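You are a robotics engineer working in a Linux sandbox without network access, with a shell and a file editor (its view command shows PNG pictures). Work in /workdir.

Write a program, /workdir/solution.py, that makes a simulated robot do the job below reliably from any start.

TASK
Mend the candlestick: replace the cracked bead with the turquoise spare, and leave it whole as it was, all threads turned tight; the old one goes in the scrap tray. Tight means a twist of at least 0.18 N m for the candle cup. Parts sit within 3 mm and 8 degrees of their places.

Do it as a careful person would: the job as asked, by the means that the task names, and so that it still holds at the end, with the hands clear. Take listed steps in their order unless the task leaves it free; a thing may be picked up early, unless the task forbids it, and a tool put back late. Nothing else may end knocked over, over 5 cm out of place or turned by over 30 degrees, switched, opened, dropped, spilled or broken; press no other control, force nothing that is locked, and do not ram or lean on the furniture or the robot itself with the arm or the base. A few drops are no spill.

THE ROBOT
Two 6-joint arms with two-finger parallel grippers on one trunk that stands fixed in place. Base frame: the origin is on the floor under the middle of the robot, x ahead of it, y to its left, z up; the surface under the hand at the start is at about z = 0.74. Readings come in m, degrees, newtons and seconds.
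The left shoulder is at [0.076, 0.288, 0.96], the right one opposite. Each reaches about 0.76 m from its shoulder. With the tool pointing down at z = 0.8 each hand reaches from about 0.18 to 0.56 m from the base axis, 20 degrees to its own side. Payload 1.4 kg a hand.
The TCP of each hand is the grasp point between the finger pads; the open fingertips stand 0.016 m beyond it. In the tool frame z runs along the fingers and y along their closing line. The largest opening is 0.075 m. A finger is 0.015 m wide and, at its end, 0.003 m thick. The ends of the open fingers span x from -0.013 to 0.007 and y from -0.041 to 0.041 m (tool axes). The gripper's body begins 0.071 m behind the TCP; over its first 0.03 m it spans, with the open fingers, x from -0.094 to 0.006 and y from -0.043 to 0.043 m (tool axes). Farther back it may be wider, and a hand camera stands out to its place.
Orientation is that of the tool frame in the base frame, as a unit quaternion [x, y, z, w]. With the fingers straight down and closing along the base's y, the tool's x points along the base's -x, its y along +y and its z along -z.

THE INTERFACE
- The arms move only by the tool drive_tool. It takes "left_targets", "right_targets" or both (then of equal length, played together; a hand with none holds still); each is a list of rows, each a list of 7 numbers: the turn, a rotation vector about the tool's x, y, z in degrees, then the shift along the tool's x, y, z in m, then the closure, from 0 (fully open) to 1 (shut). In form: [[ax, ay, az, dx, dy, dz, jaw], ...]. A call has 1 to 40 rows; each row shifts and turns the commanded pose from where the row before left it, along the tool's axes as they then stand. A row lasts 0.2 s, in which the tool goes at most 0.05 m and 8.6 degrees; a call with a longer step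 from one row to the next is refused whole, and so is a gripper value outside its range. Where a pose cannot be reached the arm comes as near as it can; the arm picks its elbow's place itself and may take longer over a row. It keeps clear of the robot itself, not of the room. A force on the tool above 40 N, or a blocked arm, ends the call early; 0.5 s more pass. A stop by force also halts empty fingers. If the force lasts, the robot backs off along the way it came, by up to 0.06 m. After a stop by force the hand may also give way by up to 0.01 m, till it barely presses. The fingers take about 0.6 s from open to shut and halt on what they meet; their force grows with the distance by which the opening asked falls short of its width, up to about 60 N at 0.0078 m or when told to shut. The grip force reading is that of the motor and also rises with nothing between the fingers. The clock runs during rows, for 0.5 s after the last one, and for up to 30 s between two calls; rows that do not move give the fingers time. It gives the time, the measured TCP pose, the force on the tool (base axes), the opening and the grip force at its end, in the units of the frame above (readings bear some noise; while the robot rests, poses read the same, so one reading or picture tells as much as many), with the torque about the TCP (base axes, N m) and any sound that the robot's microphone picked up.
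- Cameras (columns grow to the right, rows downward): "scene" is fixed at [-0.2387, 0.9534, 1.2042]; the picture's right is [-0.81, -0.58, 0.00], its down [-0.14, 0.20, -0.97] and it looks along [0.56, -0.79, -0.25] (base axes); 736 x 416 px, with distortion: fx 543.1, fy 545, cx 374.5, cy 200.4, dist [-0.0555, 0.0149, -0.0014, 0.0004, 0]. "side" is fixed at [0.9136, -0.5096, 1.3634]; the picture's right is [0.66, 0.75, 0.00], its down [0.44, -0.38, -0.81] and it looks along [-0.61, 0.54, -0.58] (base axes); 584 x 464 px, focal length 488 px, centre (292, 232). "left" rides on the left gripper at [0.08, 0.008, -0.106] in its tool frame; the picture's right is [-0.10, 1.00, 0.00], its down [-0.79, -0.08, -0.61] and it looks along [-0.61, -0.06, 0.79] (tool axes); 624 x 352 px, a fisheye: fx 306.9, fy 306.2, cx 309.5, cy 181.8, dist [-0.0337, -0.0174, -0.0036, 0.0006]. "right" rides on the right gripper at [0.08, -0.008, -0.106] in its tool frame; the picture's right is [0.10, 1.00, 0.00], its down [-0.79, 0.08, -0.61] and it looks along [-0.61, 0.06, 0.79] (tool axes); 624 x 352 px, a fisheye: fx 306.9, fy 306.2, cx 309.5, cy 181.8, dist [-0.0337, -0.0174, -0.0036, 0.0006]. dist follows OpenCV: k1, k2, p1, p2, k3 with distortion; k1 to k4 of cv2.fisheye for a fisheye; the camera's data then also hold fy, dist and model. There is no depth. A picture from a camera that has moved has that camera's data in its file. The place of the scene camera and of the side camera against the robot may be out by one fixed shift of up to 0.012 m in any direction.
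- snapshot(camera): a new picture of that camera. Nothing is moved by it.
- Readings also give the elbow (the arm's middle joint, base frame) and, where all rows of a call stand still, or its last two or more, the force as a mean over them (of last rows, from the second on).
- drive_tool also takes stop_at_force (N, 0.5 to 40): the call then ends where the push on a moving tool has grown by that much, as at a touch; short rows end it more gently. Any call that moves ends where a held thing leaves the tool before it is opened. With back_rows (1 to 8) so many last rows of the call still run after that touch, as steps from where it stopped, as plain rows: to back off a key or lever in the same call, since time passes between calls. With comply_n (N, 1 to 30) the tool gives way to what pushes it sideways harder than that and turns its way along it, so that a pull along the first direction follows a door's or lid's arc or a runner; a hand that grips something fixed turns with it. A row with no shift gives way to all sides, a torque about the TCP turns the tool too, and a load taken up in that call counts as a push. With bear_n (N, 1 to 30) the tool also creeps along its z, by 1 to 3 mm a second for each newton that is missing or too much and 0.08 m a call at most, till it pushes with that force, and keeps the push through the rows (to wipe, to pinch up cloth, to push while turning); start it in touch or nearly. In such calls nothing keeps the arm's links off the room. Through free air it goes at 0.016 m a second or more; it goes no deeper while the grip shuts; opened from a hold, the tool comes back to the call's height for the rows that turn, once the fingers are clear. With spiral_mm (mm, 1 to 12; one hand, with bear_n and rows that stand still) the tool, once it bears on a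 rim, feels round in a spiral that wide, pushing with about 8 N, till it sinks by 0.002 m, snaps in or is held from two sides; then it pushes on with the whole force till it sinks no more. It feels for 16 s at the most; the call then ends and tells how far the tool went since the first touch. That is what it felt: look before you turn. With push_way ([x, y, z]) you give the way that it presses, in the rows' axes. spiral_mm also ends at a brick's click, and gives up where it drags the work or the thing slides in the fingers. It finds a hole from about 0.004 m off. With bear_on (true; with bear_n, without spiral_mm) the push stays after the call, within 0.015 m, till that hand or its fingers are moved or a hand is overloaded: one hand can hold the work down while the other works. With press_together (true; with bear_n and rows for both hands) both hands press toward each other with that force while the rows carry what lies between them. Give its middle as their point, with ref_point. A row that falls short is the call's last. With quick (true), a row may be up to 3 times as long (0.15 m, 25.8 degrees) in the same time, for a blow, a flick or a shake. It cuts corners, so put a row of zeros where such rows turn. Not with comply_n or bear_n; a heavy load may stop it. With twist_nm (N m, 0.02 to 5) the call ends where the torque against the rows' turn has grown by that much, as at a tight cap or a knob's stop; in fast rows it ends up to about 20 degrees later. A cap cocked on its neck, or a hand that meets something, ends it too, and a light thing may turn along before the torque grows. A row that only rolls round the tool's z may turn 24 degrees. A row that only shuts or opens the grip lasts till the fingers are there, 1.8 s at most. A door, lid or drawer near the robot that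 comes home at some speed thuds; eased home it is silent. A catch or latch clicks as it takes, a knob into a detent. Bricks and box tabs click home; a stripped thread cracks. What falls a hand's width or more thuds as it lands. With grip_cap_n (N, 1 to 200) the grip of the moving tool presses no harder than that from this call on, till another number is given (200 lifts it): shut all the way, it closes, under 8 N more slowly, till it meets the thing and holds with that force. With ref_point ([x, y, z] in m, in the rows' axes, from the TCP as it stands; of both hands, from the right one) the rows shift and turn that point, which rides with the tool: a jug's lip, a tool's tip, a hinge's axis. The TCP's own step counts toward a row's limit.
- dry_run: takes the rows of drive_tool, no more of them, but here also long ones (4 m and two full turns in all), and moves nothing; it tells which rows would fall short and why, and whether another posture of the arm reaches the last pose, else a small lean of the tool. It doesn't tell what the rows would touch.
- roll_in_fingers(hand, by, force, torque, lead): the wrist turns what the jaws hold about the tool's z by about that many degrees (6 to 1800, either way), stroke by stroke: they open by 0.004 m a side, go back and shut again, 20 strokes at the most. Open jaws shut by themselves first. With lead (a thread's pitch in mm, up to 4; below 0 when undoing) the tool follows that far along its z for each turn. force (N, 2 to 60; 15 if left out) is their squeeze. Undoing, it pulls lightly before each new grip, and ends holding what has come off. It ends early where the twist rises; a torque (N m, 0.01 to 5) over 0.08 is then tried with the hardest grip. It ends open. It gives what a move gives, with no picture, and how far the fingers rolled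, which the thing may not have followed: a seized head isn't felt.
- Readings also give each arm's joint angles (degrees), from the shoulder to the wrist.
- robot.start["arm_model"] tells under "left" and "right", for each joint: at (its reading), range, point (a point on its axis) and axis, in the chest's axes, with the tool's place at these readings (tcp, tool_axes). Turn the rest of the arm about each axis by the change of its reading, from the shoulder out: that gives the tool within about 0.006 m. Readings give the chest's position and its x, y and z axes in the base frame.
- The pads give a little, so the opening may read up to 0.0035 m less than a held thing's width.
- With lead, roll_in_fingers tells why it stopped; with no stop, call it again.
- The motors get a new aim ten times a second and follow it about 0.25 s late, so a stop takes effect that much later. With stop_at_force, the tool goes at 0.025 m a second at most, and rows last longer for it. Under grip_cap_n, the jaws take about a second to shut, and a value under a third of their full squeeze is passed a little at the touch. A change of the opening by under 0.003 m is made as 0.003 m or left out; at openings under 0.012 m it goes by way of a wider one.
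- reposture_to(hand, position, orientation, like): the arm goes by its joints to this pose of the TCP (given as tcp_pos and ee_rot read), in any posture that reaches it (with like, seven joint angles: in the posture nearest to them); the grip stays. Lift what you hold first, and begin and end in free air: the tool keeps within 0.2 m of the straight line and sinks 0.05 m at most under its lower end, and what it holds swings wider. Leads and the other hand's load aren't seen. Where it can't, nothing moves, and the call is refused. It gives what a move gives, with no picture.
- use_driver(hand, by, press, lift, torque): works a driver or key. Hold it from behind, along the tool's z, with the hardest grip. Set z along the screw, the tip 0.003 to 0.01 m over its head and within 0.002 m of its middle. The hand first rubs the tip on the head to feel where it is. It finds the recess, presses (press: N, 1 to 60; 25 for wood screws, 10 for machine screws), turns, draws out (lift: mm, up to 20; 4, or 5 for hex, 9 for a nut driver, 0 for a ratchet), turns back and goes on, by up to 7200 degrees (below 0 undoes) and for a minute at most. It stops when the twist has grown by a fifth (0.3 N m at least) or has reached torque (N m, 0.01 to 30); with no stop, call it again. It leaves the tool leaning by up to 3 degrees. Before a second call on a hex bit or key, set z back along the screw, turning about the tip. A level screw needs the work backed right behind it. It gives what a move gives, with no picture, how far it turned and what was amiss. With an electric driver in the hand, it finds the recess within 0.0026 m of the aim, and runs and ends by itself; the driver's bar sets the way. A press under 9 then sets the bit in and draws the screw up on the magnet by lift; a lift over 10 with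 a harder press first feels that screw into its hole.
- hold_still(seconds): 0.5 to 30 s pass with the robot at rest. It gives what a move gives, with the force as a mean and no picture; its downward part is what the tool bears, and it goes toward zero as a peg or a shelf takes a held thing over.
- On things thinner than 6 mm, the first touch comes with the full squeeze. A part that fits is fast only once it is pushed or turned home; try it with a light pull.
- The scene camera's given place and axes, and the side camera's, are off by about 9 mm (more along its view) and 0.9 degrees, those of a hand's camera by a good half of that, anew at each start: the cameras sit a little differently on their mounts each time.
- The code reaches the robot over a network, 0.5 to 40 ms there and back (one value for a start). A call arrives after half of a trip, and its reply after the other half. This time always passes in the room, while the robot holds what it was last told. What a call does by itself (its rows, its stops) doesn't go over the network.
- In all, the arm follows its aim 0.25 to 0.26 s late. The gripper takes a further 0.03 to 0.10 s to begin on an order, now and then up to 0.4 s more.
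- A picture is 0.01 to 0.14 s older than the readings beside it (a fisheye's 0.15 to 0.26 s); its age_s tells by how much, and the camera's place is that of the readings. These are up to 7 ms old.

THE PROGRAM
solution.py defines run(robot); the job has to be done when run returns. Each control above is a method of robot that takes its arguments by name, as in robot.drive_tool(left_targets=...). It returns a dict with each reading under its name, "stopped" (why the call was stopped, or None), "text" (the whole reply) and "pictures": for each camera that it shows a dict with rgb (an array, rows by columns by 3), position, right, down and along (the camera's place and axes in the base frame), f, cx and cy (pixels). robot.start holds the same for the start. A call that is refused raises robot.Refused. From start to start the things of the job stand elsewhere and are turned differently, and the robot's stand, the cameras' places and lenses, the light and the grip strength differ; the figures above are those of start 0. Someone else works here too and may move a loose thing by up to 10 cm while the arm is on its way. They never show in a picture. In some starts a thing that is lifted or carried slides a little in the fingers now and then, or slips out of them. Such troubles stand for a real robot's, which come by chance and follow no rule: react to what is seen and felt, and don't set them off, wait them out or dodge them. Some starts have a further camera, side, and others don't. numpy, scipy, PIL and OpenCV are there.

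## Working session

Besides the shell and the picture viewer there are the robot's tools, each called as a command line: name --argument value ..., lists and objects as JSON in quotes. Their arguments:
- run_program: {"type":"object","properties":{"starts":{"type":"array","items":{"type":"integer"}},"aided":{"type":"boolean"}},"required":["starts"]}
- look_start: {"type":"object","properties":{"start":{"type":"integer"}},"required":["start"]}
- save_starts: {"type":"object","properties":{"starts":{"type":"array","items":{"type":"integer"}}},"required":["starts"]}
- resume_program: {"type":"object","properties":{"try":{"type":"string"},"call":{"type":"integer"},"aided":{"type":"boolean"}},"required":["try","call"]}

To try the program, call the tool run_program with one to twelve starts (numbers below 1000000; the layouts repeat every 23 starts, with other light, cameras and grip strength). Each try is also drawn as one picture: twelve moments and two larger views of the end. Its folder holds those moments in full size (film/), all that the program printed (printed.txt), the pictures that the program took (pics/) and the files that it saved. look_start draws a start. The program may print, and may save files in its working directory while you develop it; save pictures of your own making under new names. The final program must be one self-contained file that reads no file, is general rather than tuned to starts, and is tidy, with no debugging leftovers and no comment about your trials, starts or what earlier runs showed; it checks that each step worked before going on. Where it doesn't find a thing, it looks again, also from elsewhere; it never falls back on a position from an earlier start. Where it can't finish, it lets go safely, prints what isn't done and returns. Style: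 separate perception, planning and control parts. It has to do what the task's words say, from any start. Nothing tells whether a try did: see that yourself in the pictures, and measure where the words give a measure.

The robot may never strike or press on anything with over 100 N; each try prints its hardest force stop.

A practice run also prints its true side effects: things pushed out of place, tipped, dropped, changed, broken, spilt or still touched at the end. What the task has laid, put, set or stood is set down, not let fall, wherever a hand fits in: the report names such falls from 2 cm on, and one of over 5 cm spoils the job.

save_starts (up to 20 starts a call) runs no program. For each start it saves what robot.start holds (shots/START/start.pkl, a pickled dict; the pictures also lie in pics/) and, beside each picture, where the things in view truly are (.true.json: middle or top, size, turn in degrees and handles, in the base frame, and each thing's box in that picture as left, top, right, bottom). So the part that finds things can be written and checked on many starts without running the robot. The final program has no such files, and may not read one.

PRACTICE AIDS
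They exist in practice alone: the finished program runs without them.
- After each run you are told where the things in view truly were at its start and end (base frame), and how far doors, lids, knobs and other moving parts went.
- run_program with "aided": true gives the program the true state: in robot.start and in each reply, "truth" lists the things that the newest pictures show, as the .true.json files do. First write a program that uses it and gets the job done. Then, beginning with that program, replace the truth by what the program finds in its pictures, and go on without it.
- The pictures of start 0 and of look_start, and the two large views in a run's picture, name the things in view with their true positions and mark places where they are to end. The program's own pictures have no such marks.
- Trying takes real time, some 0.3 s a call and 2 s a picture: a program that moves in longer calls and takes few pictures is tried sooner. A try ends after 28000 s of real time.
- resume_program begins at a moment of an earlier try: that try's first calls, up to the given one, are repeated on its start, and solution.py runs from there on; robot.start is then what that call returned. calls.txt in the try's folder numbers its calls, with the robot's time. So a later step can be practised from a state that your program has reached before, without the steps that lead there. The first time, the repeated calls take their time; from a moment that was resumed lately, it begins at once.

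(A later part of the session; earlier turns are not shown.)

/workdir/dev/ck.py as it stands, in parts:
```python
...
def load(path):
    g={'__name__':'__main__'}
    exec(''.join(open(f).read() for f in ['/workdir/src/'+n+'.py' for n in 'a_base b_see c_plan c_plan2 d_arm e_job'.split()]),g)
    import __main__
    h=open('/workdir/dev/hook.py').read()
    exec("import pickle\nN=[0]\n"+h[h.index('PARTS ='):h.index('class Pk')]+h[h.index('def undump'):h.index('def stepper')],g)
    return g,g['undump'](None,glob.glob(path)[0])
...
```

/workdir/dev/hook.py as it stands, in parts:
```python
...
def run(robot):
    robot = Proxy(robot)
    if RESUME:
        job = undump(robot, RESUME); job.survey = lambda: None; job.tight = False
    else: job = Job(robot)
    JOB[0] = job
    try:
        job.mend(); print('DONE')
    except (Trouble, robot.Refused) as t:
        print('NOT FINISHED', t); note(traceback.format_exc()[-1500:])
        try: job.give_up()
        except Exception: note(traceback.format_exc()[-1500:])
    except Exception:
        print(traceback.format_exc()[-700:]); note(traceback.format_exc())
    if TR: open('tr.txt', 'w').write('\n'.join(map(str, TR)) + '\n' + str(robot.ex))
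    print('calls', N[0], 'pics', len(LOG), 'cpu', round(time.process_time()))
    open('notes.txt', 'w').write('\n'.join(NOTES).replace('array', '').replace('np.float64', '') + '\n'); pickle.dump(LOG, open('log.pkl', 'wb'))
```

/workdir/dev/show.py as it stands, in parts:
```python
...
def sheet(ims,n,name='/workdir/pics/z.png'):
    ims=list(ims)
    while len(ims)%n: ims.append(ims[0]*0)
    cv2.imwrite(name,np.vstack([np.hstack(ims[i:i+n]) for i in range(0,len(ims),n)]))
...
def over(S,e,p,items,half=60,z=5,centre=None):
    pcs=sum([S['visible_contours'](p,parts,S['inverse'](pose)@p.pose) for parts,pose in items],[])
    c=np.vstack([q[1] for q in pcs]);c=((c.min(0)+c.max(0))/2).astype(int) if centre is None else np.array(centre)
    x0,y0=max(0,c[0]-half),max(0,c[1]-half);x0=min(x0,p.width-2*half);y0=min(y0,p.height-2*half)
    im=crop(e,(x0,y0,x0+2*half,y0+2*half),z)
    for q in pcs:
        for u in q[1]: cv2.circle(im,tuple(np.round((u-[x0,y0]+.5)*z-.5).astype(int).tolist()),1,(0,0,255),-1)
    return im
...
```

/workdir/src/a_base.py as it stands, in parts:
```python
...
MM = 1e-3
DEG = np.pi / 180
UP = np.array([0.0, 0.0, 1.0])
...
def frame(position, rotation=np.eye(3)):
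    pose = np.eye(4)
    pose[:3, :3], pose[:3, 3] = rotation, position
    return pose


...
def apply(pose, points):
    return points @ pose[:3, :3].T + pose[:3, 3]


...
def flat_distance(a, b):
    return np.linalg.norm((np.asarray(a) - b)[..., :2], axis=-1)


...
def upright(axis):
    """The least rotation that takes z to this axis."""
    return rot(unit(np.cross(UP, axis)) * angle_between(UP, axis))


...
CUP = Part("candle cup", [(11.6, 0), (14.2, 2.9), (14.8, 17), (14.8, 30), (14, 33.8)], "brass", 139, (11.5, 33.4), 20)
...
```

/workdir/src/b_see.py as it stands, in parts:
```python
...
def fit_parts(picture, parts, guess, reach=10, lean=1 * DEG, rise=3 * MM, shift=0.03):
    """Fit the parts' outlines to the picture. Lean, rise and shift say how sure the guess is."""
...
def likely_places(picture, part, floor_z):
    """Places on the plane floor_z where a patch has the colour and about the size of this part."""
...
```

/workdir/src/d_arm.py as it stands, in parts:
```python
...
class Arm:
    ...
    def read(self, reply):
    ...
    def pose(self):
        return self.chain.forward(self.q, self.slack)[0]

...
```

```bash
cd /workdir && sed -n '14,44p;163,270p;385,406p' runs/031_start177/notes.txt | cut -c1-190
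```

```text
[49] ===== transfer candle cup table cpu 7
[49]   plan_transfer -> ('left', 'tilt', 14, 'yaw', -39, 'table', ([280. , 120. , 746.8]))
[49]   plan_transfer -> ('left', 'tilt', 14, 'yaw', -39, 'table', ([280. , 120. , 746.8]))
[49]   take_off 
[55]     unscrew 
[55]       stroke_ends -> [-75.  75.]
[57]         see_gap -> ((0.9), ([409.6,  17.7]))
[66]         see_gap -> ((1.3), ([409.8,  18.2]))
[76]         see_gap -> ((1.7), ([409.6,  18. ]))
[86]         see_gap -> ((2.2), ([410.5,  18.5]))
[95]         see_gap -> ((2.6), ([409.9,  18.4]))
[103]         see_gap -> ((3.0), ([409.8,  18.3]))
[113]         see_gap -> ((3.4), ([410.1,  18.5]))
[123]         see_gap -> ((3.7), ([409.9,  18.5]))
[131]         see_gap -> ((4.3), ([409.8,  17.7]))
[139]         see_gap -> ((4.7), ([409.5,  17.7]))
[148]         see_gap -> ((5.1), ([410. ,  17.4]))
[154]         see_gap -> ((5.5), ([409. ,  17.7]))
[162]         see_gap -> ((6.0), ([409.2,  18.4]))
[168]         see_gap -> ((6.5), ([409.2,  18.3]))
[174]         see_gap -> ((6.8), ([408.7,  17.8]))
[181]         see_gap -> ((7.3), ([408.7,  18. ]))
[188]         see_gap -> ((7.0), ([408.9,  17.8]))
[194]       bring_to 6.0
[196]       bring_to -> ((0.2), ([410.1,  18.7, 923.2]), ([ 5.4, -5.1,  0.5]))
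[197]       see_gap -> ((12.6), ([410.2,  19.4]))
[199]       fit_held -> ((0.65), ([ 0.3, -0.7, -0. ]), 0)
[199]   set_down (([280. , 120. , 746.8]), 0, 0, 'table')
[201]       fit_held -> ((0.77), ([-0.8, -0.1,  0.8]), 0)
[204]     let_go (([-130.2,  101.2,   -3.4]), ([ 1.2, -0.9,  2.9]))
[208]   set_down -> [-1.3  0.7 -3.7]
[405] ===== transfer candle cup rod cpu 26
[405]   plan_transfer -> ('left', 'tilt', 14, 'yaw', -39, 'rod', ([410.3,  17.8, 885.8]))
[405]   plan_transfer -> ('left', 'tilt', 14, 'yaw', -39, 'rod', ([410.3,  17.8, 885.8]))
[405]   pick_up 
[412]     take -> ((27.4), ([ 0.2,  0.1, -0.2]))
[414]       fit_held -> ((0.74), ([-0.5, -0.3,  0.2]), 0)
[414]   put_on 
[416]           fit_held -> ((0.36), ([ 1. ,  0. , -1.3]), 0)
[416]       miss -> (([  0.8,  -0.5, -18.1]), ([ 4.4, -0.3, 22.6]), ([-0. ,  0.1]))
[418]           fit_held -> ((0.47), ([ 1.1,  0.1, -1.6]), 6)
[418]       miss -> (([ 0.4,  0.1, -3.4]), ([ 3.9, -0.9, 21.3]), ([-2.8,  5.4]))
[420]           fit_held -> ((0.46), ([ 0.2,  0. , -0.2]), 0)
[420]       miss -> (([ 0.6, -0. , -2. ]), ([ 4.1, -0.9, 21. ]), ([-2.6,  5.2]))
[422]           fit_held -> ((0.46), ([ 0.1, -0. , -0.2]), 0)
[422]       miss -> (([ 0.9, -0.2, -1.1]), ([ 4.2, -0.9, 20.9]), ([-2.5,  5.2]))
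[424]           fit_held -> ((0.46), ([ 0.1, -0. , -0.2]), 0)
[424]       miss -> (([-0.9,  1.1, -1.4]), ([ 4.4, -0.9, 20.7]), ([-2.8,  5.4]))
[426]           fit_held -> ((0.44), ([-0. ,  0. ,  0.1]), 0)
[426]       miss -> (([ 0.8, -0.4, -1. ]), ([ 4.3, -0.9, 20.8]), ([-2.6,  5.2]))
[428]           fit_held -> ((0.46), ([ 0.1, -0. , -0.1]), 0)
[428]       miss -> (([-0.9,  0.7, -0.7]), ([ 4.4, -0.9, 20.7]), ([-2.9,  5.4]))
[430]           fit_held -> ((0.41), ([ 0.6,  0.2, -0.4]), 0)
[430]       miss -> (([ 0.9, -0. ,  0.9]), ([ 5. , -0.7, 20.3]), ([-2.3,  5. ]))
[432]           fit_held -> ((0.4), ([ 0.4, -0.1, -0.5]), 0)
[432]       miss -> (([ 1.3, -0.3,  0.6]), ([ 5.4, -0.8, 19.9]), ([-2.2,  4.9]))
[433]     thread -> False
[434]           fit_held -> ((0.45), ([ 0.1, -0. , -0.2]), 0)
[434]       miss -> (([ 1.4, -0.3,  1.8]), ([ 5.5, -0.8, 19.7]), ([-2.7,  5.4]))
[436]           fit_held -> ((0.4), ([ 0.3, -0. , -0.3]), 0)
[436]       miss -> (([-0.3,  0.6, -3.8]), ([ 5.8, -0.8, 19.4]), ([-0.1,  0.2]))
[438]           fit_held -> ((0.3), ([ 2. ,  0.4, -0.9]), 0)
[438]       miss -> (([ 0.1, -0.3,  3.4]), ([ 6. , -0.6, 21.2]), ([ 0.4, -0.2]))
[440]           fit_held -> ((0.3), ([ 1.2, -0. , -2. ]), 0)
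[440]         see_held RAISED Trouble the candle cup doesn't show in the fingers
[440] ===== recover candle cup cpu 32
[442]   ===== transfer candle cup table cpu 32
[442]     set_down (([280. , 120. , 746.8]), 0, 0, 'table')
[444]         fit_held -> ((0.6), ([-1.1, -0. ,  0.3]), 0)
[447]       let_go (([-132.4,  102.9,   -2.7]), ([-3.2,  2.4,  3. ]))
[451]     set_down -> [-1.5  2.1 -3.3]
[451] ===== transfer candle cup rod cpu 32
[451]   plan_transfer -> ('left', 'tilt', 14, 'yaw', -39, 'rod', ([411.8,  17.5, 885.8]))
[451]   plan_transfer -> ('left', 'tilt', 14, 'yaw', -39, 'rod', ([411.8,  17.5, 885.8]))
[451]   pick_up 
[458]     take -> ((27.2), ([-0.1,  0.4, -0.1]))
[460]       fit_held -> ((0.77), ([-0.3, -0.3,  0.5]), 0)
[460]   put_on 
[462]           fit_held -> ((0.38), ([ 0.8,  0. , -1.1]), 0)
[462]       miss -> (([ -0. ,  -1.9, -18.1]), ([ 4.3, -0.3, 23. ]), ([-0.,  0.]))
[464]           fit_held -> ((0.49), ([ 0.9,  0. , -1.3]), 6)
[464]       miss -> (([ 0.7,  0.9, -2.7]), ([ 3.5, -0.9, 22. ]), ([-3.1,  5.3]))
[466]           fit_held -> ((0.46), ([ 0. ,  0.1, -0. ]), 0)
[466]       miss -> (([ 1.2,  0.3, -0.3]), ([ 3.5, -0.8, 22. ]), ([-2.8,  5.1]))
[468]           fit_held -> ((0.48), ([ 0.2, -0.1, -0.2]), 0)
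[468]       miss -> (([-0.9,  1.8, -0.6]), ([ 3.7, -0.8, 21.7]), ([-3.3,  5.2]))
[470]           fit_held -> ((0.48), ([-0.,  0.,  0.]), 0)
[470]       miss -> (([ 0.1, -0.5, -0.3]), ([ 3.7, -0.8, 21.8]), ([-3.2,  4.8]))
[472]           fit_held -> ((0.47), ([ 0.1, -0. , -0.2]), 0)
[472]       miss -> (([-0.9,  0.5, -0.5]), ([ 3.8, -0.8, 21.6]), ([-3.4,  5. ]))
[474]           fit_held -> ((0.42), ([ 0.8,  0.1, -0.7]), 0)
[474]       miss -> (([-0.7,  0.5,  1.7]), ([ 3.9, -0.8, 21.9]), ([-2.8,  4.6]))
[476]           fit_held -> ((0.42), ([ 0.6,  0.1, -1. ]), 0)
[476]       miss -> (([-0.7,  0.4,  1.8]), ([ 3.9, -0.7, 21.9]), ([-2.8,  4.6]))
[477]     thread -> False
[478]           fit_held -> ((0.49), ([ 0.6,  0. , -1. ]), 0)
[478]       miss -> (([-0.2,  0.1,  5.1]), ([ 4.5, -0.7, 20.9]), ([-3.1,  5. ]))
[480]           fit_held -> ((0.38), ([ 0.5, -0. , -0.5]), 0)
[480]       miss -> (([-0.4,  1. , -4.2]), ([ 4.6, -0.8, 21.1]), ([0.1, 0.3]))
[482]           fit_held -> ((0.41), ([ 0.4,  0.1, -0.8]), 0)
[482]       miss -> (([-0.4,  0.9, -1.2]), ([ 4.5, -0.7, 21. ]), ([0.4, 0. ]))
[484]           fit_held -> ((0.37), ([ 0.4,  0.2, -0.5]), 0)
[484]       miss -> (([ 1. , -0.3, -0.1]), ([ 4.5, -0.5, 21.1]), ([ 0.9, -0.7]))
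[486]           fit_held -> ((0.35), ([ 0.3,  0.2, -0.5]), 0)
[486]       miss -> (([ 0.9, -0.4, -0.2]), ([ 4.5, -0.3, 21. ]), ([ 0.9, -0.7]))
[487]     thread -> False
[488]           fit_held -> ((0.38), ([ 0.6, -0.4, -0.8]), 0)
[488]       miss -> (([-0.2,  1.1,  2.2]), ([ 4.6, -0.8, 21.2]), ([ 0.4, -0.2]))
[490]           fit_held -> ((0.36), ([ 0.3,  0. , -0.4]), 0)
[490]       miss -> (([0.7, 0.9, 2.9]), ([ 4.6, -0.8, 21.2]), ([ 0.4, -0.3]))
[492]           fit_held -> ((0.36), ([ 0.2,  0. , -0.4]), 0)
[492]       miss -> (([0.8, 0.9, 2.8]), ([ 4.6, -0.8, 21.2]), ([ 0.3, -0.2]))
[494]           fit_held -> ((0.35), ([ 0.3,  0. , -0.4]), 0)
[494]       miss -> (([0.7, 0.9, 2.8]), ([ 4.6, -0.8, 21.2]), ([ 0.4, -0.3]))
[496]           fit_held -> ((0.38), ([ 0.3,  0.1, -0.6]), 0)
[496]       miss -> (([-0.5,  1.9,  1.7]), ([ 4.6, -0.7, 21.2]), ([ 0.2, -0.1]))
[498]           fit_held -> ((0.38), ([ 0.4,  0. , -0.6]), 0)
[498]       miss -> (([-1.2,  1.2,  2.1]), ([ 4.6, -0.8, 21.1]), ([-0.1, -0.4]))
[500]           fit_held -> ((0.38), ([ 0.4,  0. , -0.5]), 0)
[500]       miss -> (([-2.2,  1.9,  1.2]), ([ 4.6, -0.8, 21.2]), ([-0.3, -0.2]))
[502]           fit_held -> ((0.4), ([ 0.4, -0. , -0.7]), 0)
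[502]       miss -> (([-1.3,  1.3,  1.2]), ([ 4.6, -0.8, 21.2]), ([-0.2, -0.4]))
[504]           fit_held -> ((0.34), ([ 1.3, -0. , -1.5]), 6)
[504]       miss -> (([ 1.8,  0.6, -0. ]), ([ 4.2, -1.7, 19.8]), ([-2.4,  5.4]))
[506]           fit_held -> ((0.34), ([ 0.2,  0. , -0.3]), 0)
[506]       miss -> (([ 2. ,  0.5, -0.2]), ([ 4.4, -1.7, 19.5]), ([-2.1,  5.5]))
[507]     thread -> False
[508]           fit_held -> ((0.35), ([ 0.,  0., -0.]), 0)
[508]       miss -> (([ 0.4,  1.4, -3. ]), ([ 4.4, -1.7, 19.5]), ([-3.3,  6.1]))
[508]     thread RAISED Trouble the left arm can't reach [0.4 0.  0.9]
[508] ===== recover candle cup cpu 41
[510]   ===== transfer candle cup table cpu 41
[510]     set_down (([280. , 120. , 746.8]), 0, 0, 'table')
[512]         fit_held -> ((0.6), ([-1.1,  0.5,  1.3]), 0)
[514]       let_go (([-133.7,  104.4,   -0.8]), ([-0.4,  0.8,  1.8]))
[518]     set_down -> [-0.   1.2 -1.8]
[518] ===== transfer candle cup rod cpu 41
[518]   plan_transfer -> ('left', 'tilt', 14, 'yaw', -39, 'rod', ([414.6,  14.7, 885.8]))
[518]   plan_transfer -> ('left', 'tilt', 14, 'yaw', -39, 'rod', ([414.6,  14.7, 885.8]))
[640]           fit_held -> ((0.31), ([-0.2,  0.1,  0.3]), 0)
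[640]       miss -> (([-4. ,  3.1, -2.4]), ([ 6.7, -0.9, 18.6]), ([-0.2,  0.8]))
[642]           fit_held -> ((0.38), ([ 0.1, -0.1, -0.1]), 0)
[642]       miss -> (([-0.8, -1.4, -0. ]), ([ 6.7, -1.1, 18.7]), ([ 0.3, -0.2]))
[644]           fit_held -> ((0.37), ([ 0.1,  0. , -0.1]), 0)
[644]       miss -> (([ 0.8,  0.1, -1.3]), ([ 6.7, -1. , 18.7]), ([0.6, 0.1]))
[646]           fit_held -> ((0.38), ([ 0.2, -0. , -0.2]), 0)
[646]       miss -> (([ 0.5, -0.2, -1.3]), ([ 6.7, -1.1, 18.7]), ([0.6, 0. ]))
[648]           fit_held -> ((0.33), ([-1.2, -0. ,  1.4]), 7)
[648]       miss -> (([0.4, 1.1, 0.4]), ([ 3.7, -1.7, 20.3]), ([-2.6,  5.3]))
[650]           fit_held -> ((0.32), ([ 0.5, -0. , -0.6]), 0)
[650]       miss -> (([ 0.8,  0.7, -0.2]), ([ 4.2, -1.7, 19.7]), ([-2.4,  5.5]))
[651]     thread -> False
[652]           fit_held -> ((0.33), ([ 0.2, -0. , -0.3]), 0)
[652]       miss -> (([1.1, 0.5, 5.8]), ([ 4.5, -1.7, 19.4]), ([-2.5,  5.6]))
[652]     thread RAISED Trouble the left arm can't reach [0.4 0.  0.9]
[652] ===== recover candle cup cpu 57
[654]   ===== transfer candle cup table cpu 57
[654]     set_down (([280. , 120. , 746.8]), 0, 0, 'table')
[655]         !! stopped in row 18 (left hand): the force on the tool passed its limit at 50 N (the readings are from after the stop); the commanded pose is now the measured one time_s: 1028
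[655]       travel RAISED Stopped stopped in row 18 (left hand): the force on the tool passed its limit at 50 N (the readings are from after the stop); the commanded pose is now the measured
[655] ===== recover candle cup cpu 57
```

```bash
cd /workdir && cat dev/v1.py; python3 dev/v1.py runs/031_start177 414 416 418 428 432 440
```

```text
from dev.show import *
S=src();globals().update({k:v for k,v in S.items() if k[0]!='_'})
R=Run(S,sys.argv[1]);ims=[]
for n in map(int,sys.argv[2:]):
    e,p=R.get(n);ims.append(crop(e,(0,0,624,352),1))
sheet(ims,2)Traceback (most recent call last):
  File "/workdir/dev/v1.py", line 3, in <module>
    R=Run(S,sys.argv[1]);ims=[]
  File "/workdir/dev/show.py", line 27, in __init__
    s.S=S;s.d=glob.glob(f'/workdir/runs/{name}*')[0];s.L=pickle.load(open(s.d+'/log.pkl','rb'));s.P={p.name:p for p in S['BROKEN']+[S['SPARE']]}
              ~~~~~~~~~~~~~~~~~~~~~~~~~~~~~~~~~~~^^^
IndexError: list index out of range
```

```bash
cd /workdir && cat dev/show.py; python3 dev/v1.py 031_start177 414 416 418 428 432 440
```

```text
import pickle,cv2,numpy as np,sys
def sheet(ims,n,name='/workdir/pics/z.png'):
    ims=list(ims)
    while len(ims)%n: ims.append(ims[0]*0)
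    cv2.imwrite(name,np.vstack([np.hstack(ims[i:i+n]) for i in range(0,len(ims),n)]))
def crop(e,box=(220,0,420,260),z=2):
    im=e['pic']['rgb'][box[1]:box[3],box[0]:box[2],::-1];im=cv2.resize(im,None,fx=z,fy=z,interpolation=cv2.INTER_CUBIC)
    im=np.clip((im/255.)**.8*280,0,255).astype(np.uint8)
    cv2.putText(im,e['tag'],(3,im.shape[0]-8),0,.55,(0,255,255),1);return im
def src():
    import glob
    g={}
    exec(''.join(open(f).read() for f in ['/workdir/src/'+n+'.py' for n in 'a_base b_see c_plan c_plan2 d_arm e_job'.split()]),g);return g
def pic(S,e):
    p=S['Picture'](e['pic']);p.pose=e['pose'];S['hide_hand'](p,e['mount'],e['opening']);return p
def over(S,e,p,items,half=60,z=5,centre=None):
    pcs=sum([S['visible_contours'](p,parts,S['inverse'](pose)@p.pose) for parts,pose in items],[])
    c=np.vstack([q[1] for q in pcs]);c=((c.min(0)+c.max(0))/2).astype(int) if centre is None else np.array(centre)
    x0,y0=max(0,c[0]-half),max(0,c[1]-half);x0=min(x0,p.width-2*half);y0=min(y0,p.height-2*half)
    im=crop(e,(x0,y0,x0+2*half,y0+2*half),z)
    for q in pcs:
        for u in q[1]: cv2.circle(im,tuple(np.round((u-[x0,y0]+.5)*z-.5).astype(int).tolist()),1,(0,0,255),-1)
    return im
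import json,glob
class Run:
    def __init__(s,S,name):
        s.S=S;s.d=glob.glob(f'/workdir/runs/{name}*')[0];s.L=pickle.load(open(s.d+'/log.pkl','rb'));s.P={p.name:p for p in S['BROKEN']+[S['SPARE']]}
        for e in s.L: e['tag0']=e['tag'];e['tag']=f"{e['n']} {e['tag'].split('/')[-1]}"
    def get(s,n):
        e=[e for e in s.L if e['n']==n][0]
        if 'pic' not in e:
            f=sorted([x for x in glob.glob(f"{s.d}/pics/*.png") if x[-9:] in('_left.png','right.png') and '/000_' not in x],key=lambda x:int(x.split('/')[-1].split('_')[0]))[[id(x) for x in s.L].index(id(e))]
            e['pic']=json.load(open(f[:-3]+'json'));e['pic']['rgb']=cv2.imread(f)[...,::-1].copy()
        return e,pic(s.S,e)
```

View /workdir/pics/z.png

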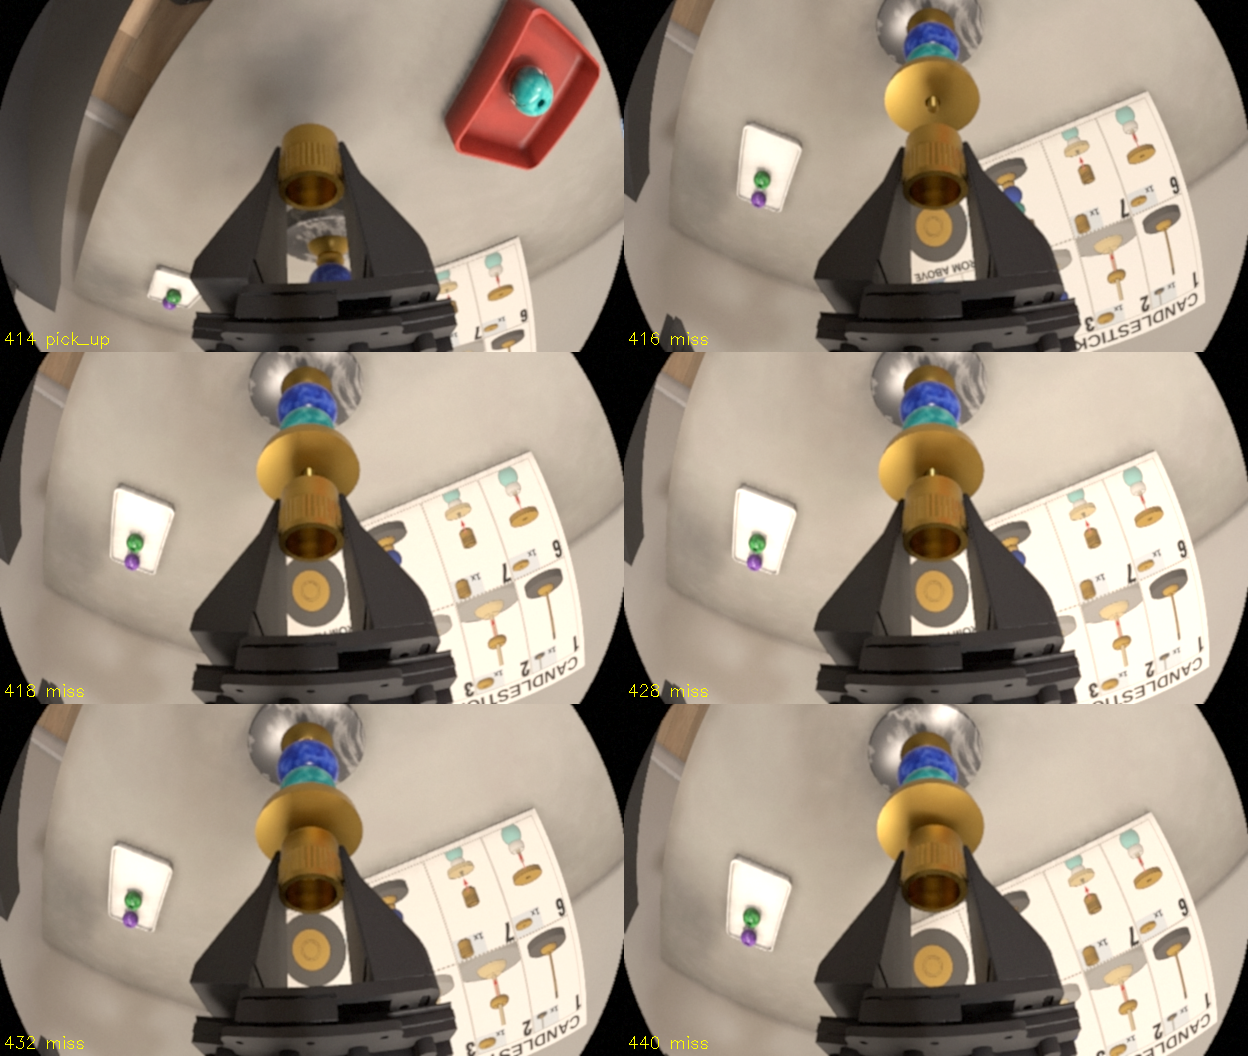

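```bash
cd /workdir && for d in runs/030_* runs/031_*; do python3 - "$d" <<'E'
import sys,re
L=open(sys.argv[1]+'/notes.txt').read().split('\n')
st=''
for i,l in enumerate(L):
    if '=====' in l: st=l.split('=====')[1].split('cpu')[0]
    if '!!' in l and 'left the tool' in l or 'slipped out' in l:
        nxt=[x.strip() for x in L[i:i+4] if 'RAISED' in x][:1]
        prev=[x for x in L[max(0,i-3):i]][-1]
        print(sys.argv[1][5:],st,'|',re.sub(r'\s+',' ',l)[:45],'|',re.sub(r'\s+',' ',nxt[0])[:32] if nxt else '','| prev',re.sub(r'\s+',' ',prev)[:40], 'THUD' if 'thud' in ' '.join(L[i:i+3]) else '')
E
done; grep -n -i "slip\|slid\|trouble" runs/031_start163/printed.txt | cut -c1-150 | head; ls runs/031_start163 runs/031_start163/film
```

```text
031_start153  transfer cracked bead tray  | [248] !! stopped in row 7 (right hand): the h | [248] take_off RAISED Stopped st | prev [247] take -> ((34.6), ([-1.3, 0.4, 1.2] 
031_start163  transfer candle cup table  | [184] !! stopped in row 15 (right hand): the  | [184] travel RAISED Stopped stop | prev [183] set_down (([ 420. , -140. , 747.6] THUD
031_start163  transfer rondelle rod  | [367] !! stopped in row 5 (right hand): the h | [367] pick_up RAISED Stopped sto | prev [366] take -> ((27.0), ([0.2, 0. , 1.2]) 
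031_start170  transfer drip pan rod  | [368] !! stopped in row 5 (right hand): the h | [368] travel RAISED Stopped stop | prev [367] put_on  
031_start183  transfer drip pan table  | [196] !! stopped in row 6 (right hand): the h | [196] take_off RAISED Stopped st | prev [195] take -> ((54.2), ([-0.6, -0.5, 0.4 
runs/031_start163:
calls.txt
ck184.pkl
ck250.pkl
ck267.pkl
ck285.pkl
ck302.pkl
ck313.pkl
ck321.pkl
ck359.pkl
ck367.pkl
ck375.pkl
ck40.pkl
ck402.pkl
ck427.pkl
ck469.pkl
ck509.pkl
film
film.png
log.pkl
notes.txt
pics
printed.txt
solution.py

runs/031_start163/film:
00_0s.png
01_31s.png
02_73s.png
03_117s.png
04_176s.png
05_250s.png
06_315s.png
07_443s.png
08_616s.png
09_760s.png
10_892s.png
11_1027s.png
```

```bash
cd /workdir && python3 - <<'E'
import pickle
s=pickle.load(open('shots/0/start.pkl','rb'))
print(s['arm_model']['left']['range'])
E
grep -n "" runs/031_start163/notes.txt | sed -n '/left the tool/,$p' | cut -c1-170 | head -60
```

```text
[[-148.0, 173.0], [-88.0, 118.0], [0.0, 0.0], [2.0, 175.0], [-88.0, 88.0], [2.0, 178.0], [-118.0, 118.0]]
40:[184]       !! stopped in row 15 (right hand): the held thing left the tool; the commanded pose is now the measured one time_s: 390.8 / left_tcp_pos: [0.2852, 0.3815, 
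41:[184]       TEXT ['heard: thud']
42:[184]     travel RAISED Stopped stopped in row 15 (right hand): the held thing left the tool; the commanded pose is now the measured one
43:[184] ===== recover candle cup cpu 12
44:[187]   search candle cup
45:[207]     calibrate_arm left
46:[218]         fit_mount -> ((0.86), ([-1.4, -2.9,  3.6]))
47:[220]       calibrate -> (([ 313.9, -117.3,  745.1]), (0.8), ([0.]))
48:[222]       calibrate -> (([ 312. , -114.3,  746. ]), (0.79), ([0.2, 0.2]))
49:[224]       calibrate -> (([ 313.3, -110.7,  743.4]), (0.83), ([0.4, 1.1, 1. ]))
50:[226]       calibrate -> (([ 311.2, -110.7,  742.2]), (0.81), ([0.5, 0.9, 1.4, 1.3]))
51:[228]       calibrate -> (([ 308.6, -109.6,  749.2]), (0.84), ([0.7, 0.9, 1.6, 1.2, 0.8]))
52:[230]       calibrate -> (([ 307.7, -109.6,  750.2]), (0.8), ([0.6, 0.9, 1.6, 1.2, 0.7, 0.8]))
53:[232]       calibrate -> (([ 308. , -110.5,  750. ]), (0.83), ([0.6, 0.9, 1.7, 1.3, 0.7, 0.8, 0.4]))
54:[232]     calibrate_arm -> [ 0.  -0.8  0.4  0.3 -0.8  0.5 -0.4 -0.8  0. ]
55:[250]   search RAISED Trouble the candle cup can't be found
56:[250] ===== recover candle cup cpu 18
57:[252]   search candle cup
58:[267]   search -> [ 244.6 -253.3  749.9]
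59:[267] ===== transfer drip pan table cpu 19
60:[267]   plan_transfer -> ('right', 'tilt', 14, 'yaw', 40, 'table', ([ 420. , -140. ,  747.6]))
61:[268]   plan_transfer -> ('right', 'tilt', 14, 'yaw', 40, 'table', ([ 420. , -140. ,  747.6]))
62:[268]   take_off 
63:[275]     take -> ((54.1), ([ 0.2, -0.6, -0.2]))
64:[277]       fit_held -> ((0.94), ([-0.6,  0. , -0.1]), 0)
65:[277]   set_down (([ 420. , -140. ,  747.6]), 0, 0, 'table')
66:[279]       fit_held -> ((0.97), ([ 0. ,  0.1, -0. ]), 0)
67:[281]     let_go (([119.8, -38.3,  -0.3]), ([-0.4, -0.1,  2.9]))
68:[285]   set_down -> [-1.3 -0.4 -1.6]
69:[285] ===== transfer rondelle table cpu 20
70:[285]   plan_transfer -> ('right', 'tilt', 14, 'yaw', 40, 'table', ([260. ,  40. , 747.6]))
71:[285]   plan_transfer -> ('right', 'tilt', 14, 'yaw', 40, 'table', ([260. ,  40. , 747.6]))
72:[285]   take_off 
73:[292]     take -> ((27.0), ([-0.2,  0.6,  0.3]))
74:[294]       fit_held -> ((0.95), ([-0.1,  0.2, -0.3]), 0)
75:[294]   set_down (([260. ,  40. , 747.6]), 0, 0, 'table')
76:[296]       fit_held -> ((0.85), ([-0.5, -0. ,  0.6]), 0)
77:[298]     let_go (([-38.7, 141.4,  -0.9]), ([ 0. , -1.1,  1.5]))
78:[302]   set_down -> [-1.5  0.7 -1.7]
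79:[302] ===== transfer cracked bead tray cpu 21
80:[302]   plan_transfer -> ('right', 'tilt', 14, 'yaw', 40, 'tray', ([330.3, 245.8, 751.6]))
81:[302]   plan_transfer -> ('right', 'tilt', 14, 'yaw', 40, 'tray', ([330.3, 245.8, 751.6]))
82:[302]   take_off 
83:[309]     take -> ((34.3), ([-0.5, -0.2, -0.1]))
84:[311]       fit_held -> ((0.73), ([-0.6,  0.1,  0.5]), 0)
85:[311]   set_down (([330.3, 245.8, 751.6]), -15, 22, 'tray')
86:[313]       fit_held -> ((0.3), ([ 0.4,  0. , -0.6]), 0)
87:[313]   set_down RAISED Moved the tray is a little way off
88:[313] ===== transfer cracked bead tray cpu 22
89:[313]   set_down (([340.5, 240.7, 751.6]), -15, 22, 'tray')
90:[315]       fit_held -> ((0.41), ([ 0.2, -0.1, -0.2]), 0)
91:[317]     let_go (([ 47. , 350.3,  10.7]), ([-0.1, -0.3,  2.1]))
92:[321]   set_down -> [4.6 7.8 2.3]
93:[321] ===== transfer turquoise spare rod cpu 23
94:[321]   plan_transfer -> ('right', 'tilt', 14, 'yaw', 9, 'rod', ([ 298.7, -102.1,  830.6]))
95:[321]   plan_transfer -> ('right', 'tilt', 14, 'yaw', 9, 'rod', ([ 298.7, -102.1,  830.6]))
96:[321]   pick_up 
97:[330]     take -> ((34.3), ([ 0.1,  0.3, -0. ]))
98:[332]       fit_held -> ((0.67), ([-0.4,  0.2, -0.8]), 0)
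99:[332]   put_on 
```

```bash
cd /workdir && python3 - <<'E'
import pickle
L=pickle.load(open('runs/031_start163/log.pkl','rb'))
print([(e['n'],e['side'][0],e['tag'].split('/')[-2][:4]) for e in L if 183<=e['n']<=270])
E
grep -n "" runs/031_start163/notes.txt | sed -n '/transfer candle cup rod/,$p' | cut -c1-170 | head -12; python3 dev/v1.py 031_start163 189 191 193 254 256 267
```

```text
[(183, 'r', 'tran'), (190, 'r', 'sear'), (192, 'r', 'sear'), (194, 'r', 'sear'), (196, 'r', 'sear'), (198, 'r', 'sear'), (200, 'r', 'sear'), (202, 'r', 'sear'), (204, 'r', 'sear'), (206, 'r', 'sear'), (209, 'l', 'meas'), (212, 'l', 'cali'), (215, 'l', 'cali'), (218, 'l', 'cali'), (220, 'l', 'cali'), (222, 'l', 'cali'), (224, 'l', 'cali'), (226, 'l', 'cali'), (228, 'l', 'cali'), (230, 'l', 'cali'), (232, 'l', 'cali'), (234, 'l', 'sear'), (236, 'l', 'sear'), (238, 'l', 'sear'), (240, 'l', 'sear'), (242, 'l', 'sear'), (244, 'l', 'sear'), (246, 'l', 'sear'), (248, 'l', 'sear'), (250, 'l', 'sear'), (255, 'l', 'sear'), (257, 'l', 'sear'), (259, 'l', 'sear'), (261, 'l', 'sear'), (263, 'l', 'sear'), (265, 'l', 'sear'), (267, 'l', 'sear')]
173:[427] ===== transfer candle cup rod cpu 30
174:[427]   plan_transfer -> ('right', 'tilt', 14, 'yaw', 74, 'rod', ([ 298.6, -102. ,  886.6]))
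175:[427]   plan_transfer -> ('right', 'tilt', 14, 'yaw', 74, 'rod', ([ 298.6, -102. ,  886.6]))
176:[427]   pick_up 
177:[430]     search candle cup
178:[469]     search RAISED Trouble the candle cup can't be found
179:[469] ===== recover candle cup cpu 34
180:[471]   search candle cup
181:[509]   search RAISED Trouble the candle cup can't be found
182:[509] ===== recover candle cup cpu 36
183:[511]   search candle cup
184:[549]   search RAISED Trouble the candle cup can't be foundTraceback (most recent call last):
  File "/workdir/dev/v1.py", line 5, in <module>
    e,p=R.get(n);ims.append(crop(e,(0,0,624,352),1))
        ~~~~~^^^
  File "/workdir/dev/show.py", line 30, in get
    e=[e for e in s.L if e['n']==n][0]
      ~~~~~~~~~~~~~~~~~~~~~~~~~~~~~^^^
IndexError: list index out of range
```

```bash
cd /workdir && python3 dev/v1.py 031_start163 190 192 194 196 430 432
```

```text
Traceback (most recent call last):
  File "/workdir/dev/v1.py", line 5, in <module>
    e,p=R.get(n);ims.append(crop(e,(0,0,624,352),1))
        ~~~~~^^^
  File "/workdir/dev/show.py", line 30, in get
    e=[e for e in s.L if e['n']==n][0]
      ~~~~~~~~~~~~~~~~~~~~~~~~~~~~~^^^
IndexError: list index out of range
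```

```bash
cd /workdir && python3 dev/v1.py 031_start163 190 192 194 196 430 433 || python3 dev/v1.py 031_start163 190 192 194 196
```

```text
(no output)
```

View /workdir/pics/z.png

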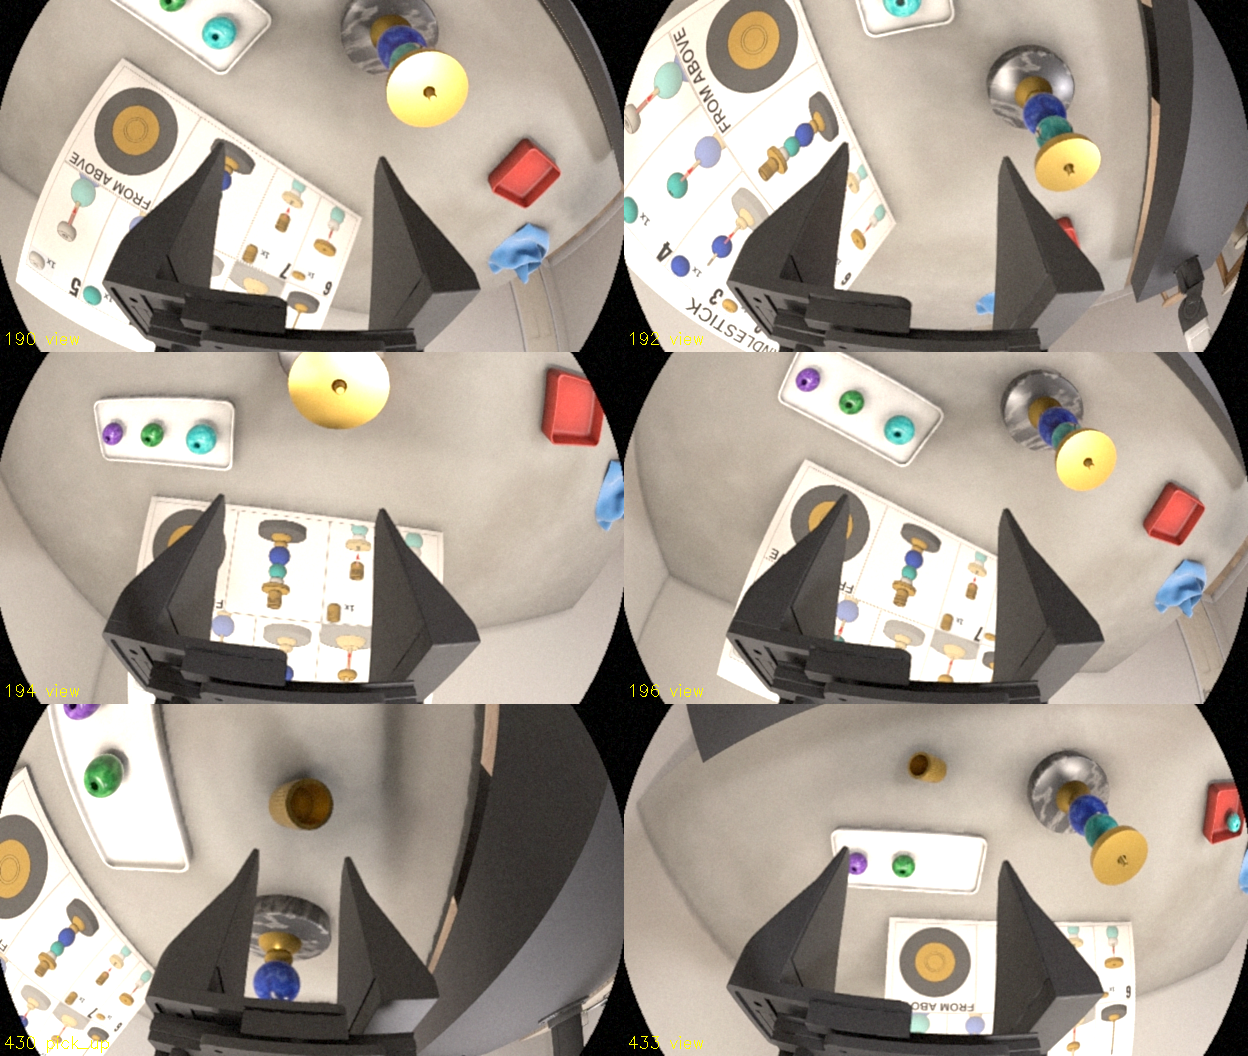

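```bash
cd /workdir && cat > /tmp/f1.py <<'E'
import sys;sys.path.insert(0,'/workdir')
from dev.show import *
import time
S=src();globals().update({k:v for k,v in S.items() if k[0]!='_'})
np.set_printoptions(precision=2,suppress=True)
R=Run(S,'031_start163');ims=[]
k=np.arange(40)+.5;z=1-2*k/40;AX=np.c_[np.sqrt(1-z*z)*np.cos(2.4*k),np.sqrt(1-z*z)*np.sin(2.4*k),z]
for e0 in R.L:
  if 430<=e0['n']<=446:
    e,p=R.get(e0['n']);tz=e['foot'][2]
    for pl in likely_places(p,CUP,tz):
        if flat_distance(pl,np.array([.25,-.255,0]))>.04: continue
        t=time.time();fs=[fit_parts(p,[CUP],frame(pl+UP*.018,upright(a))@frame(-UP*CUP.height/2),12,15*DEG,3*MM) for a in AX]
        fs.sort(key=lambda f:-f.count*f.score)
        print(e['n'],round(time.time()-t,2),[(round(f.score,2),round(f.count),np.round(f.pose[:3,2],2).tolist(),np.round((apply(f.pose,f.pivot)[2]-tz)*1e3,1)) for f in fs[:1]+fs[5:6]])
        ims.append(over(S,e,p,[([CUP],fs[0].pose)],50,3))
sheet(ims,4)
E
python3 /tmp/f1.py | sed 's/np.float64//g'
```

```text
430 0.81 [((0.83), 62, [0.54, 0.46, -0.71], (17.6)), ((0.54), 67, [-0.53, -0.47, 0.71], (16.4))]
433 0.64 [((0.87), 62, [-0.51, -0.43, 0.75], (18.4)), ((0.88), 38, [0.46, 0.32, -0.83], (18.1))]
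435 0.62 [((0.9), 37, [0.54, 0.48, -0.69], (16.8)), ((0.89), 35, [-0.35, 0.42, -0.84], (17.9))]
438 0.63 [((0.81), 55, [-0.49, -0.43, 0.76], (18.3)), ((0.93), 41, [0.56, 0.27, -0.78], (17.3))]
```

```bash
cd /workdir && cat dev/ck.py; ls runs/031_start174/*.pkl; cat runs/031_start174/printed.txt | cut -c1-150; grep -n "plan_transfer\|map_table\|search_tray" runs/031_start174/notes.txt | cut -c1-170; cat dev/t2.py
```

```text
from dev.show import *
def load(path):
    g={'__name__':'__main__'}
    exec(''.join(open(f).read() for f in ['/workdir/src/'+n+'.py' for n in 'a_base b_see c_plan c_plan2 d_arm e_job'.split()]),g)
    import __main__
    h=open('/workdir/dev/hook.py').read()
    exec("import pickle\nN=[0]\n"+h[h.index('PARTS ='):h.index('class Pk')]+h[h.index('def undump'):h.index('def stepper')],g)
    return g,g['undump'](None,glob.glob(path)[0])
def draw(S,job,marks=()):
    sc=job.scene;im=cv2.cvtColor(np.clip(sc.bare/.1*255,0,255).astype(np.uint8),cv2.COLOR_GRAY2BGR);im[sc.bare>=.05,0]=0
    im=cv2.resize(im,None,fx=3,fy=3,interpolation=cv2.INTER_NEAREST)
    px=lambda p:(int((p[1]+.7)*600),int((p[0]-.1)*600))
    for o in sc.obstacles()[1:]: cv2.circle(im,px(o),int(o[3]*600),(255,0,0),1)
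    for p,c in marks: cv2.circle(im,px(p),3,c,-1)
    return im[::-1,::-1].copy()
runs/031_start174/ck187.pkl
runs/031_start174/ck206.pkl
runs/031_start174/ck228.pkl
runs/031_start174/ck241.pkl
runs/031_start174/ck246.pkl
runs/031_start174/ck259.pkl
runs/031_start174/ck264.pkl
runs/031_start174/ck277.pkl
runs/031_start174/ck282.pkl
runs/031_start174/ck42.pkl
runs/031_start174/log.pkl
Setback: the cracked bead can't be brought to the tray.
Setback: the cracked bead can't be brought to the tray.
Setback: the cracked bead can't be brought to the tray.
NOT FINISHED the cracked bead can't be brought to the tray
Not done: put the cracked bead into the scrap tray; fit the turquoise spare; fit the rondelle; fit the drip pan; fit the candle cup; tighten the candl
calls 298 pics 76 cpu 25
11:[40] map_table -> ('tray', False, {'turquoise spare': ([543.3,  33.1, 750.8])})
12:[40] search_tray 
14:[42]   plan_transfer -> ('left', 'tilt', 14, 'yaw', -38, 'table', ([420. , 220. , 748.9]))
15:[42]   plan_transfer -> ('left', 'tilt', 14, 'yaw', -38, 'table', ([420. , 220. , 748.9]))
44:[187]   plan_transfer -> ('left', 'tilt', 14, 'yaw', -38, 'table', ([340. , 200. , 748.9]))
45:[187]   plan_transfer -> ('left', 'tilt', 14, 'yaw', -38, 'table', ([340. , 200. , 748.9]))
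54:[206]   plan_transfer -> ('left', 'tilt', 14, 'yaw', -38, 'table', ([360. , 280. , 748.9]))
55:[206]   plan_transfer -> ('left', 'tilt', 14, 'yaw', -38, 'table', ([360. , 280. , 748.9]))
64:[228]   plan_transfer RAISED Trouble the cracked bead can't be brought to the tray
65:[241]   plan_transfer RAISED Trouble the cracked bead can't be brought to the tray
69:[246]   plan_transfer RAISED Trouble the cracked bead can't be brought to the tray
70:[259]   plan_transfer RAISED Trouble the cracked bead can't be brought to the tray
74:[264]   plan_transfer RAISED Trouble the cracked bead can't be brought to the tray
75:[277]   plan_transfer RAISED Trouble the cracked bead can't be brought to the tray
79:[282]   plan_transfer RAISED Trouble the cracked bead can't be brought to the tray
80:[295]   plan_transfer RAISED Trouble the cracked bead can't be brought to the tray
83:    return plan_transfer(self.arms, self.scene, part, site)
87:  File "solution.py", line 938, in plan_transfer
107:    return plan_transfer(self.arms, self.scene, part, site)
111:  File "solution.py", line 938, in plan_transfer
from dev.show import *
from dev.lay import L
import time,types
S=src();globals().update({k:v for k,v in S.items() if k[0]!='_'});np.set_printoptions(precision=2,suppress=True,linewidth=200)
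def rehearse(arms,sc,o,jobs=None):
    def go(a,pose,part=None,held=None):
        try: a.q=plan_route(a,sc,pose,hand_balls(.05,part,held))[-1]
        except Trouble:
            b=hand_balls(.05,part,held)
            print(a.side,a.position,pose[:3,3],np.degrees(a.q),np.degrees(a.chain.posture(pose,0)),'\n',clearance(a.pose,b,sc.obstacles()).min()*1e3,clearance(pose,b,sc.obstacles()).min()*1e3);raise
    for part,site in jobs or ((CUP,'table'),(PAN,'table'),(RONDELLE,'table'),(CRACKED,'tray'),(SPARE,'rod'),(RONDELLE,'rod'),(PAN,'rod'),(CUP,'rod')):
        for k in range(4):
            on=part in sc.stack;srcp=sc.foot+UP*part.seat if on else sc.loose[part]
            p=plan_transfer(arms,sc,part,site);a=p.arm;l=p.leaving
            tilt=angle_between(p.held[:3,2],-UP)/DEG
            go(a,raised(tool_pose(p.held,srcp,p.yaw),max(ROD_TOP-part.seat,part.height)+.012 if on else HOVER["table"]))
            if part is CUP and on: o.append(str(((np.array(stroke_ends(a,sc,p.held,srcp))-a.chain.bearing(srcp))/DEG).round()))
            if on: sc.stack.pop();a.q=a.trace([tool_pose(p.held,sc.foot+UP*(ROD_TOP+HOVER["rod"]),p.yaw)])[-1]
            else: del sc.loose[part]
            go(a,tool_pose(p.held,sc.foot+UP*(ROD_TOP+HOVER["rod"]),l.yaw) if l.site=='rod' else raised(tool_pose(p.held,l.place,l.yaw,l.lean),HOVER[l.site]),part,p.held)
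            if l.site=='rod': sc.stack.append(part)
            else: sc.loose[part]=l.place
            sw=[round((v-a.chain.bearing(w))/DEG) for v,w in((p.yaw,srcp),(l.yaw,l.place))]
            o.append(f"{part.name.split()[-1][:3]}:{a.side[0]}{tilt:.0f}"+(f"{sw}" if any(sw) else '')+(f"L{l.lean/DEG:.0f}" if l.lean else '')+(f"{l.place[:2]}" if l.site=='table' else ''))
            if l.site==site: break
if __name__=='__main__':
  for s in (map(int,sys.argv[1:]) if sys.argv[1:] else range(23)):
    t0=time.time()
    d=pickle.load(open(f'shots/{s}/start.pkl','rb'));T=L[s];r=types.SimpleNamespace(start=d)
    arms=[Arm(r,h) for h in('left','right')];sc=Scene();sc.foot=np.r_[T['candlestick foot']['centre'][:2],.74]
    arms.sort(key=lambda a:flat_distance(a.chain.base,sc.foot));o=[arms[0].side[0]]
    try:
        for a in arms:
            n=0
            for k,(sw,t,b,h) in enumerate(CALIBRATION_VIEWS):
                a.calibrated=k>3
                p=plan_view(a,sc,sc.foot+UP*.065,sw*DEG,t*DEG,b,h)
                if p is not None: a.q=plan_route(a,sc,p,hand_balls(.05))[-1];n+=1
            o.append(n)
        tr=T.get('scrap tray',dict(centre=[.603,.079],yaw=-113));sc.tray=frame([*tr['centre'][:2],.74],rot(UP*tr['yaw']*DEG));sc.loose[SPARE]=np.r_[T['turquoise spare']['centre'][:2],.744]
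        sc.bare=np.minimum(.1,CELLS[...,0]-max(.16,sc.foot[0]-.17))
        T=dict(T,tr=dict(tr,size=[.12,.1]))
        for n in('spares dish','candlestick leaflet','tr'):
            if n in T:
                t=T[n];v=np.abs((CELLS-[*t['centre'][:2],0])@rot(UP*t['yaw']*DEG))[...,:2]-np.array(t['size'][:2])/2
                sc.bare=np.minimum(sc.bare,np.linalg.norm(np.maximum(v,0),axis=-1)-.01)
        rehearse(arms,sc,o)
    except Trouble as e: o.append('!!'+str(e))
    print(s,*o,f'{time.time()-t0:.0f}s')
```

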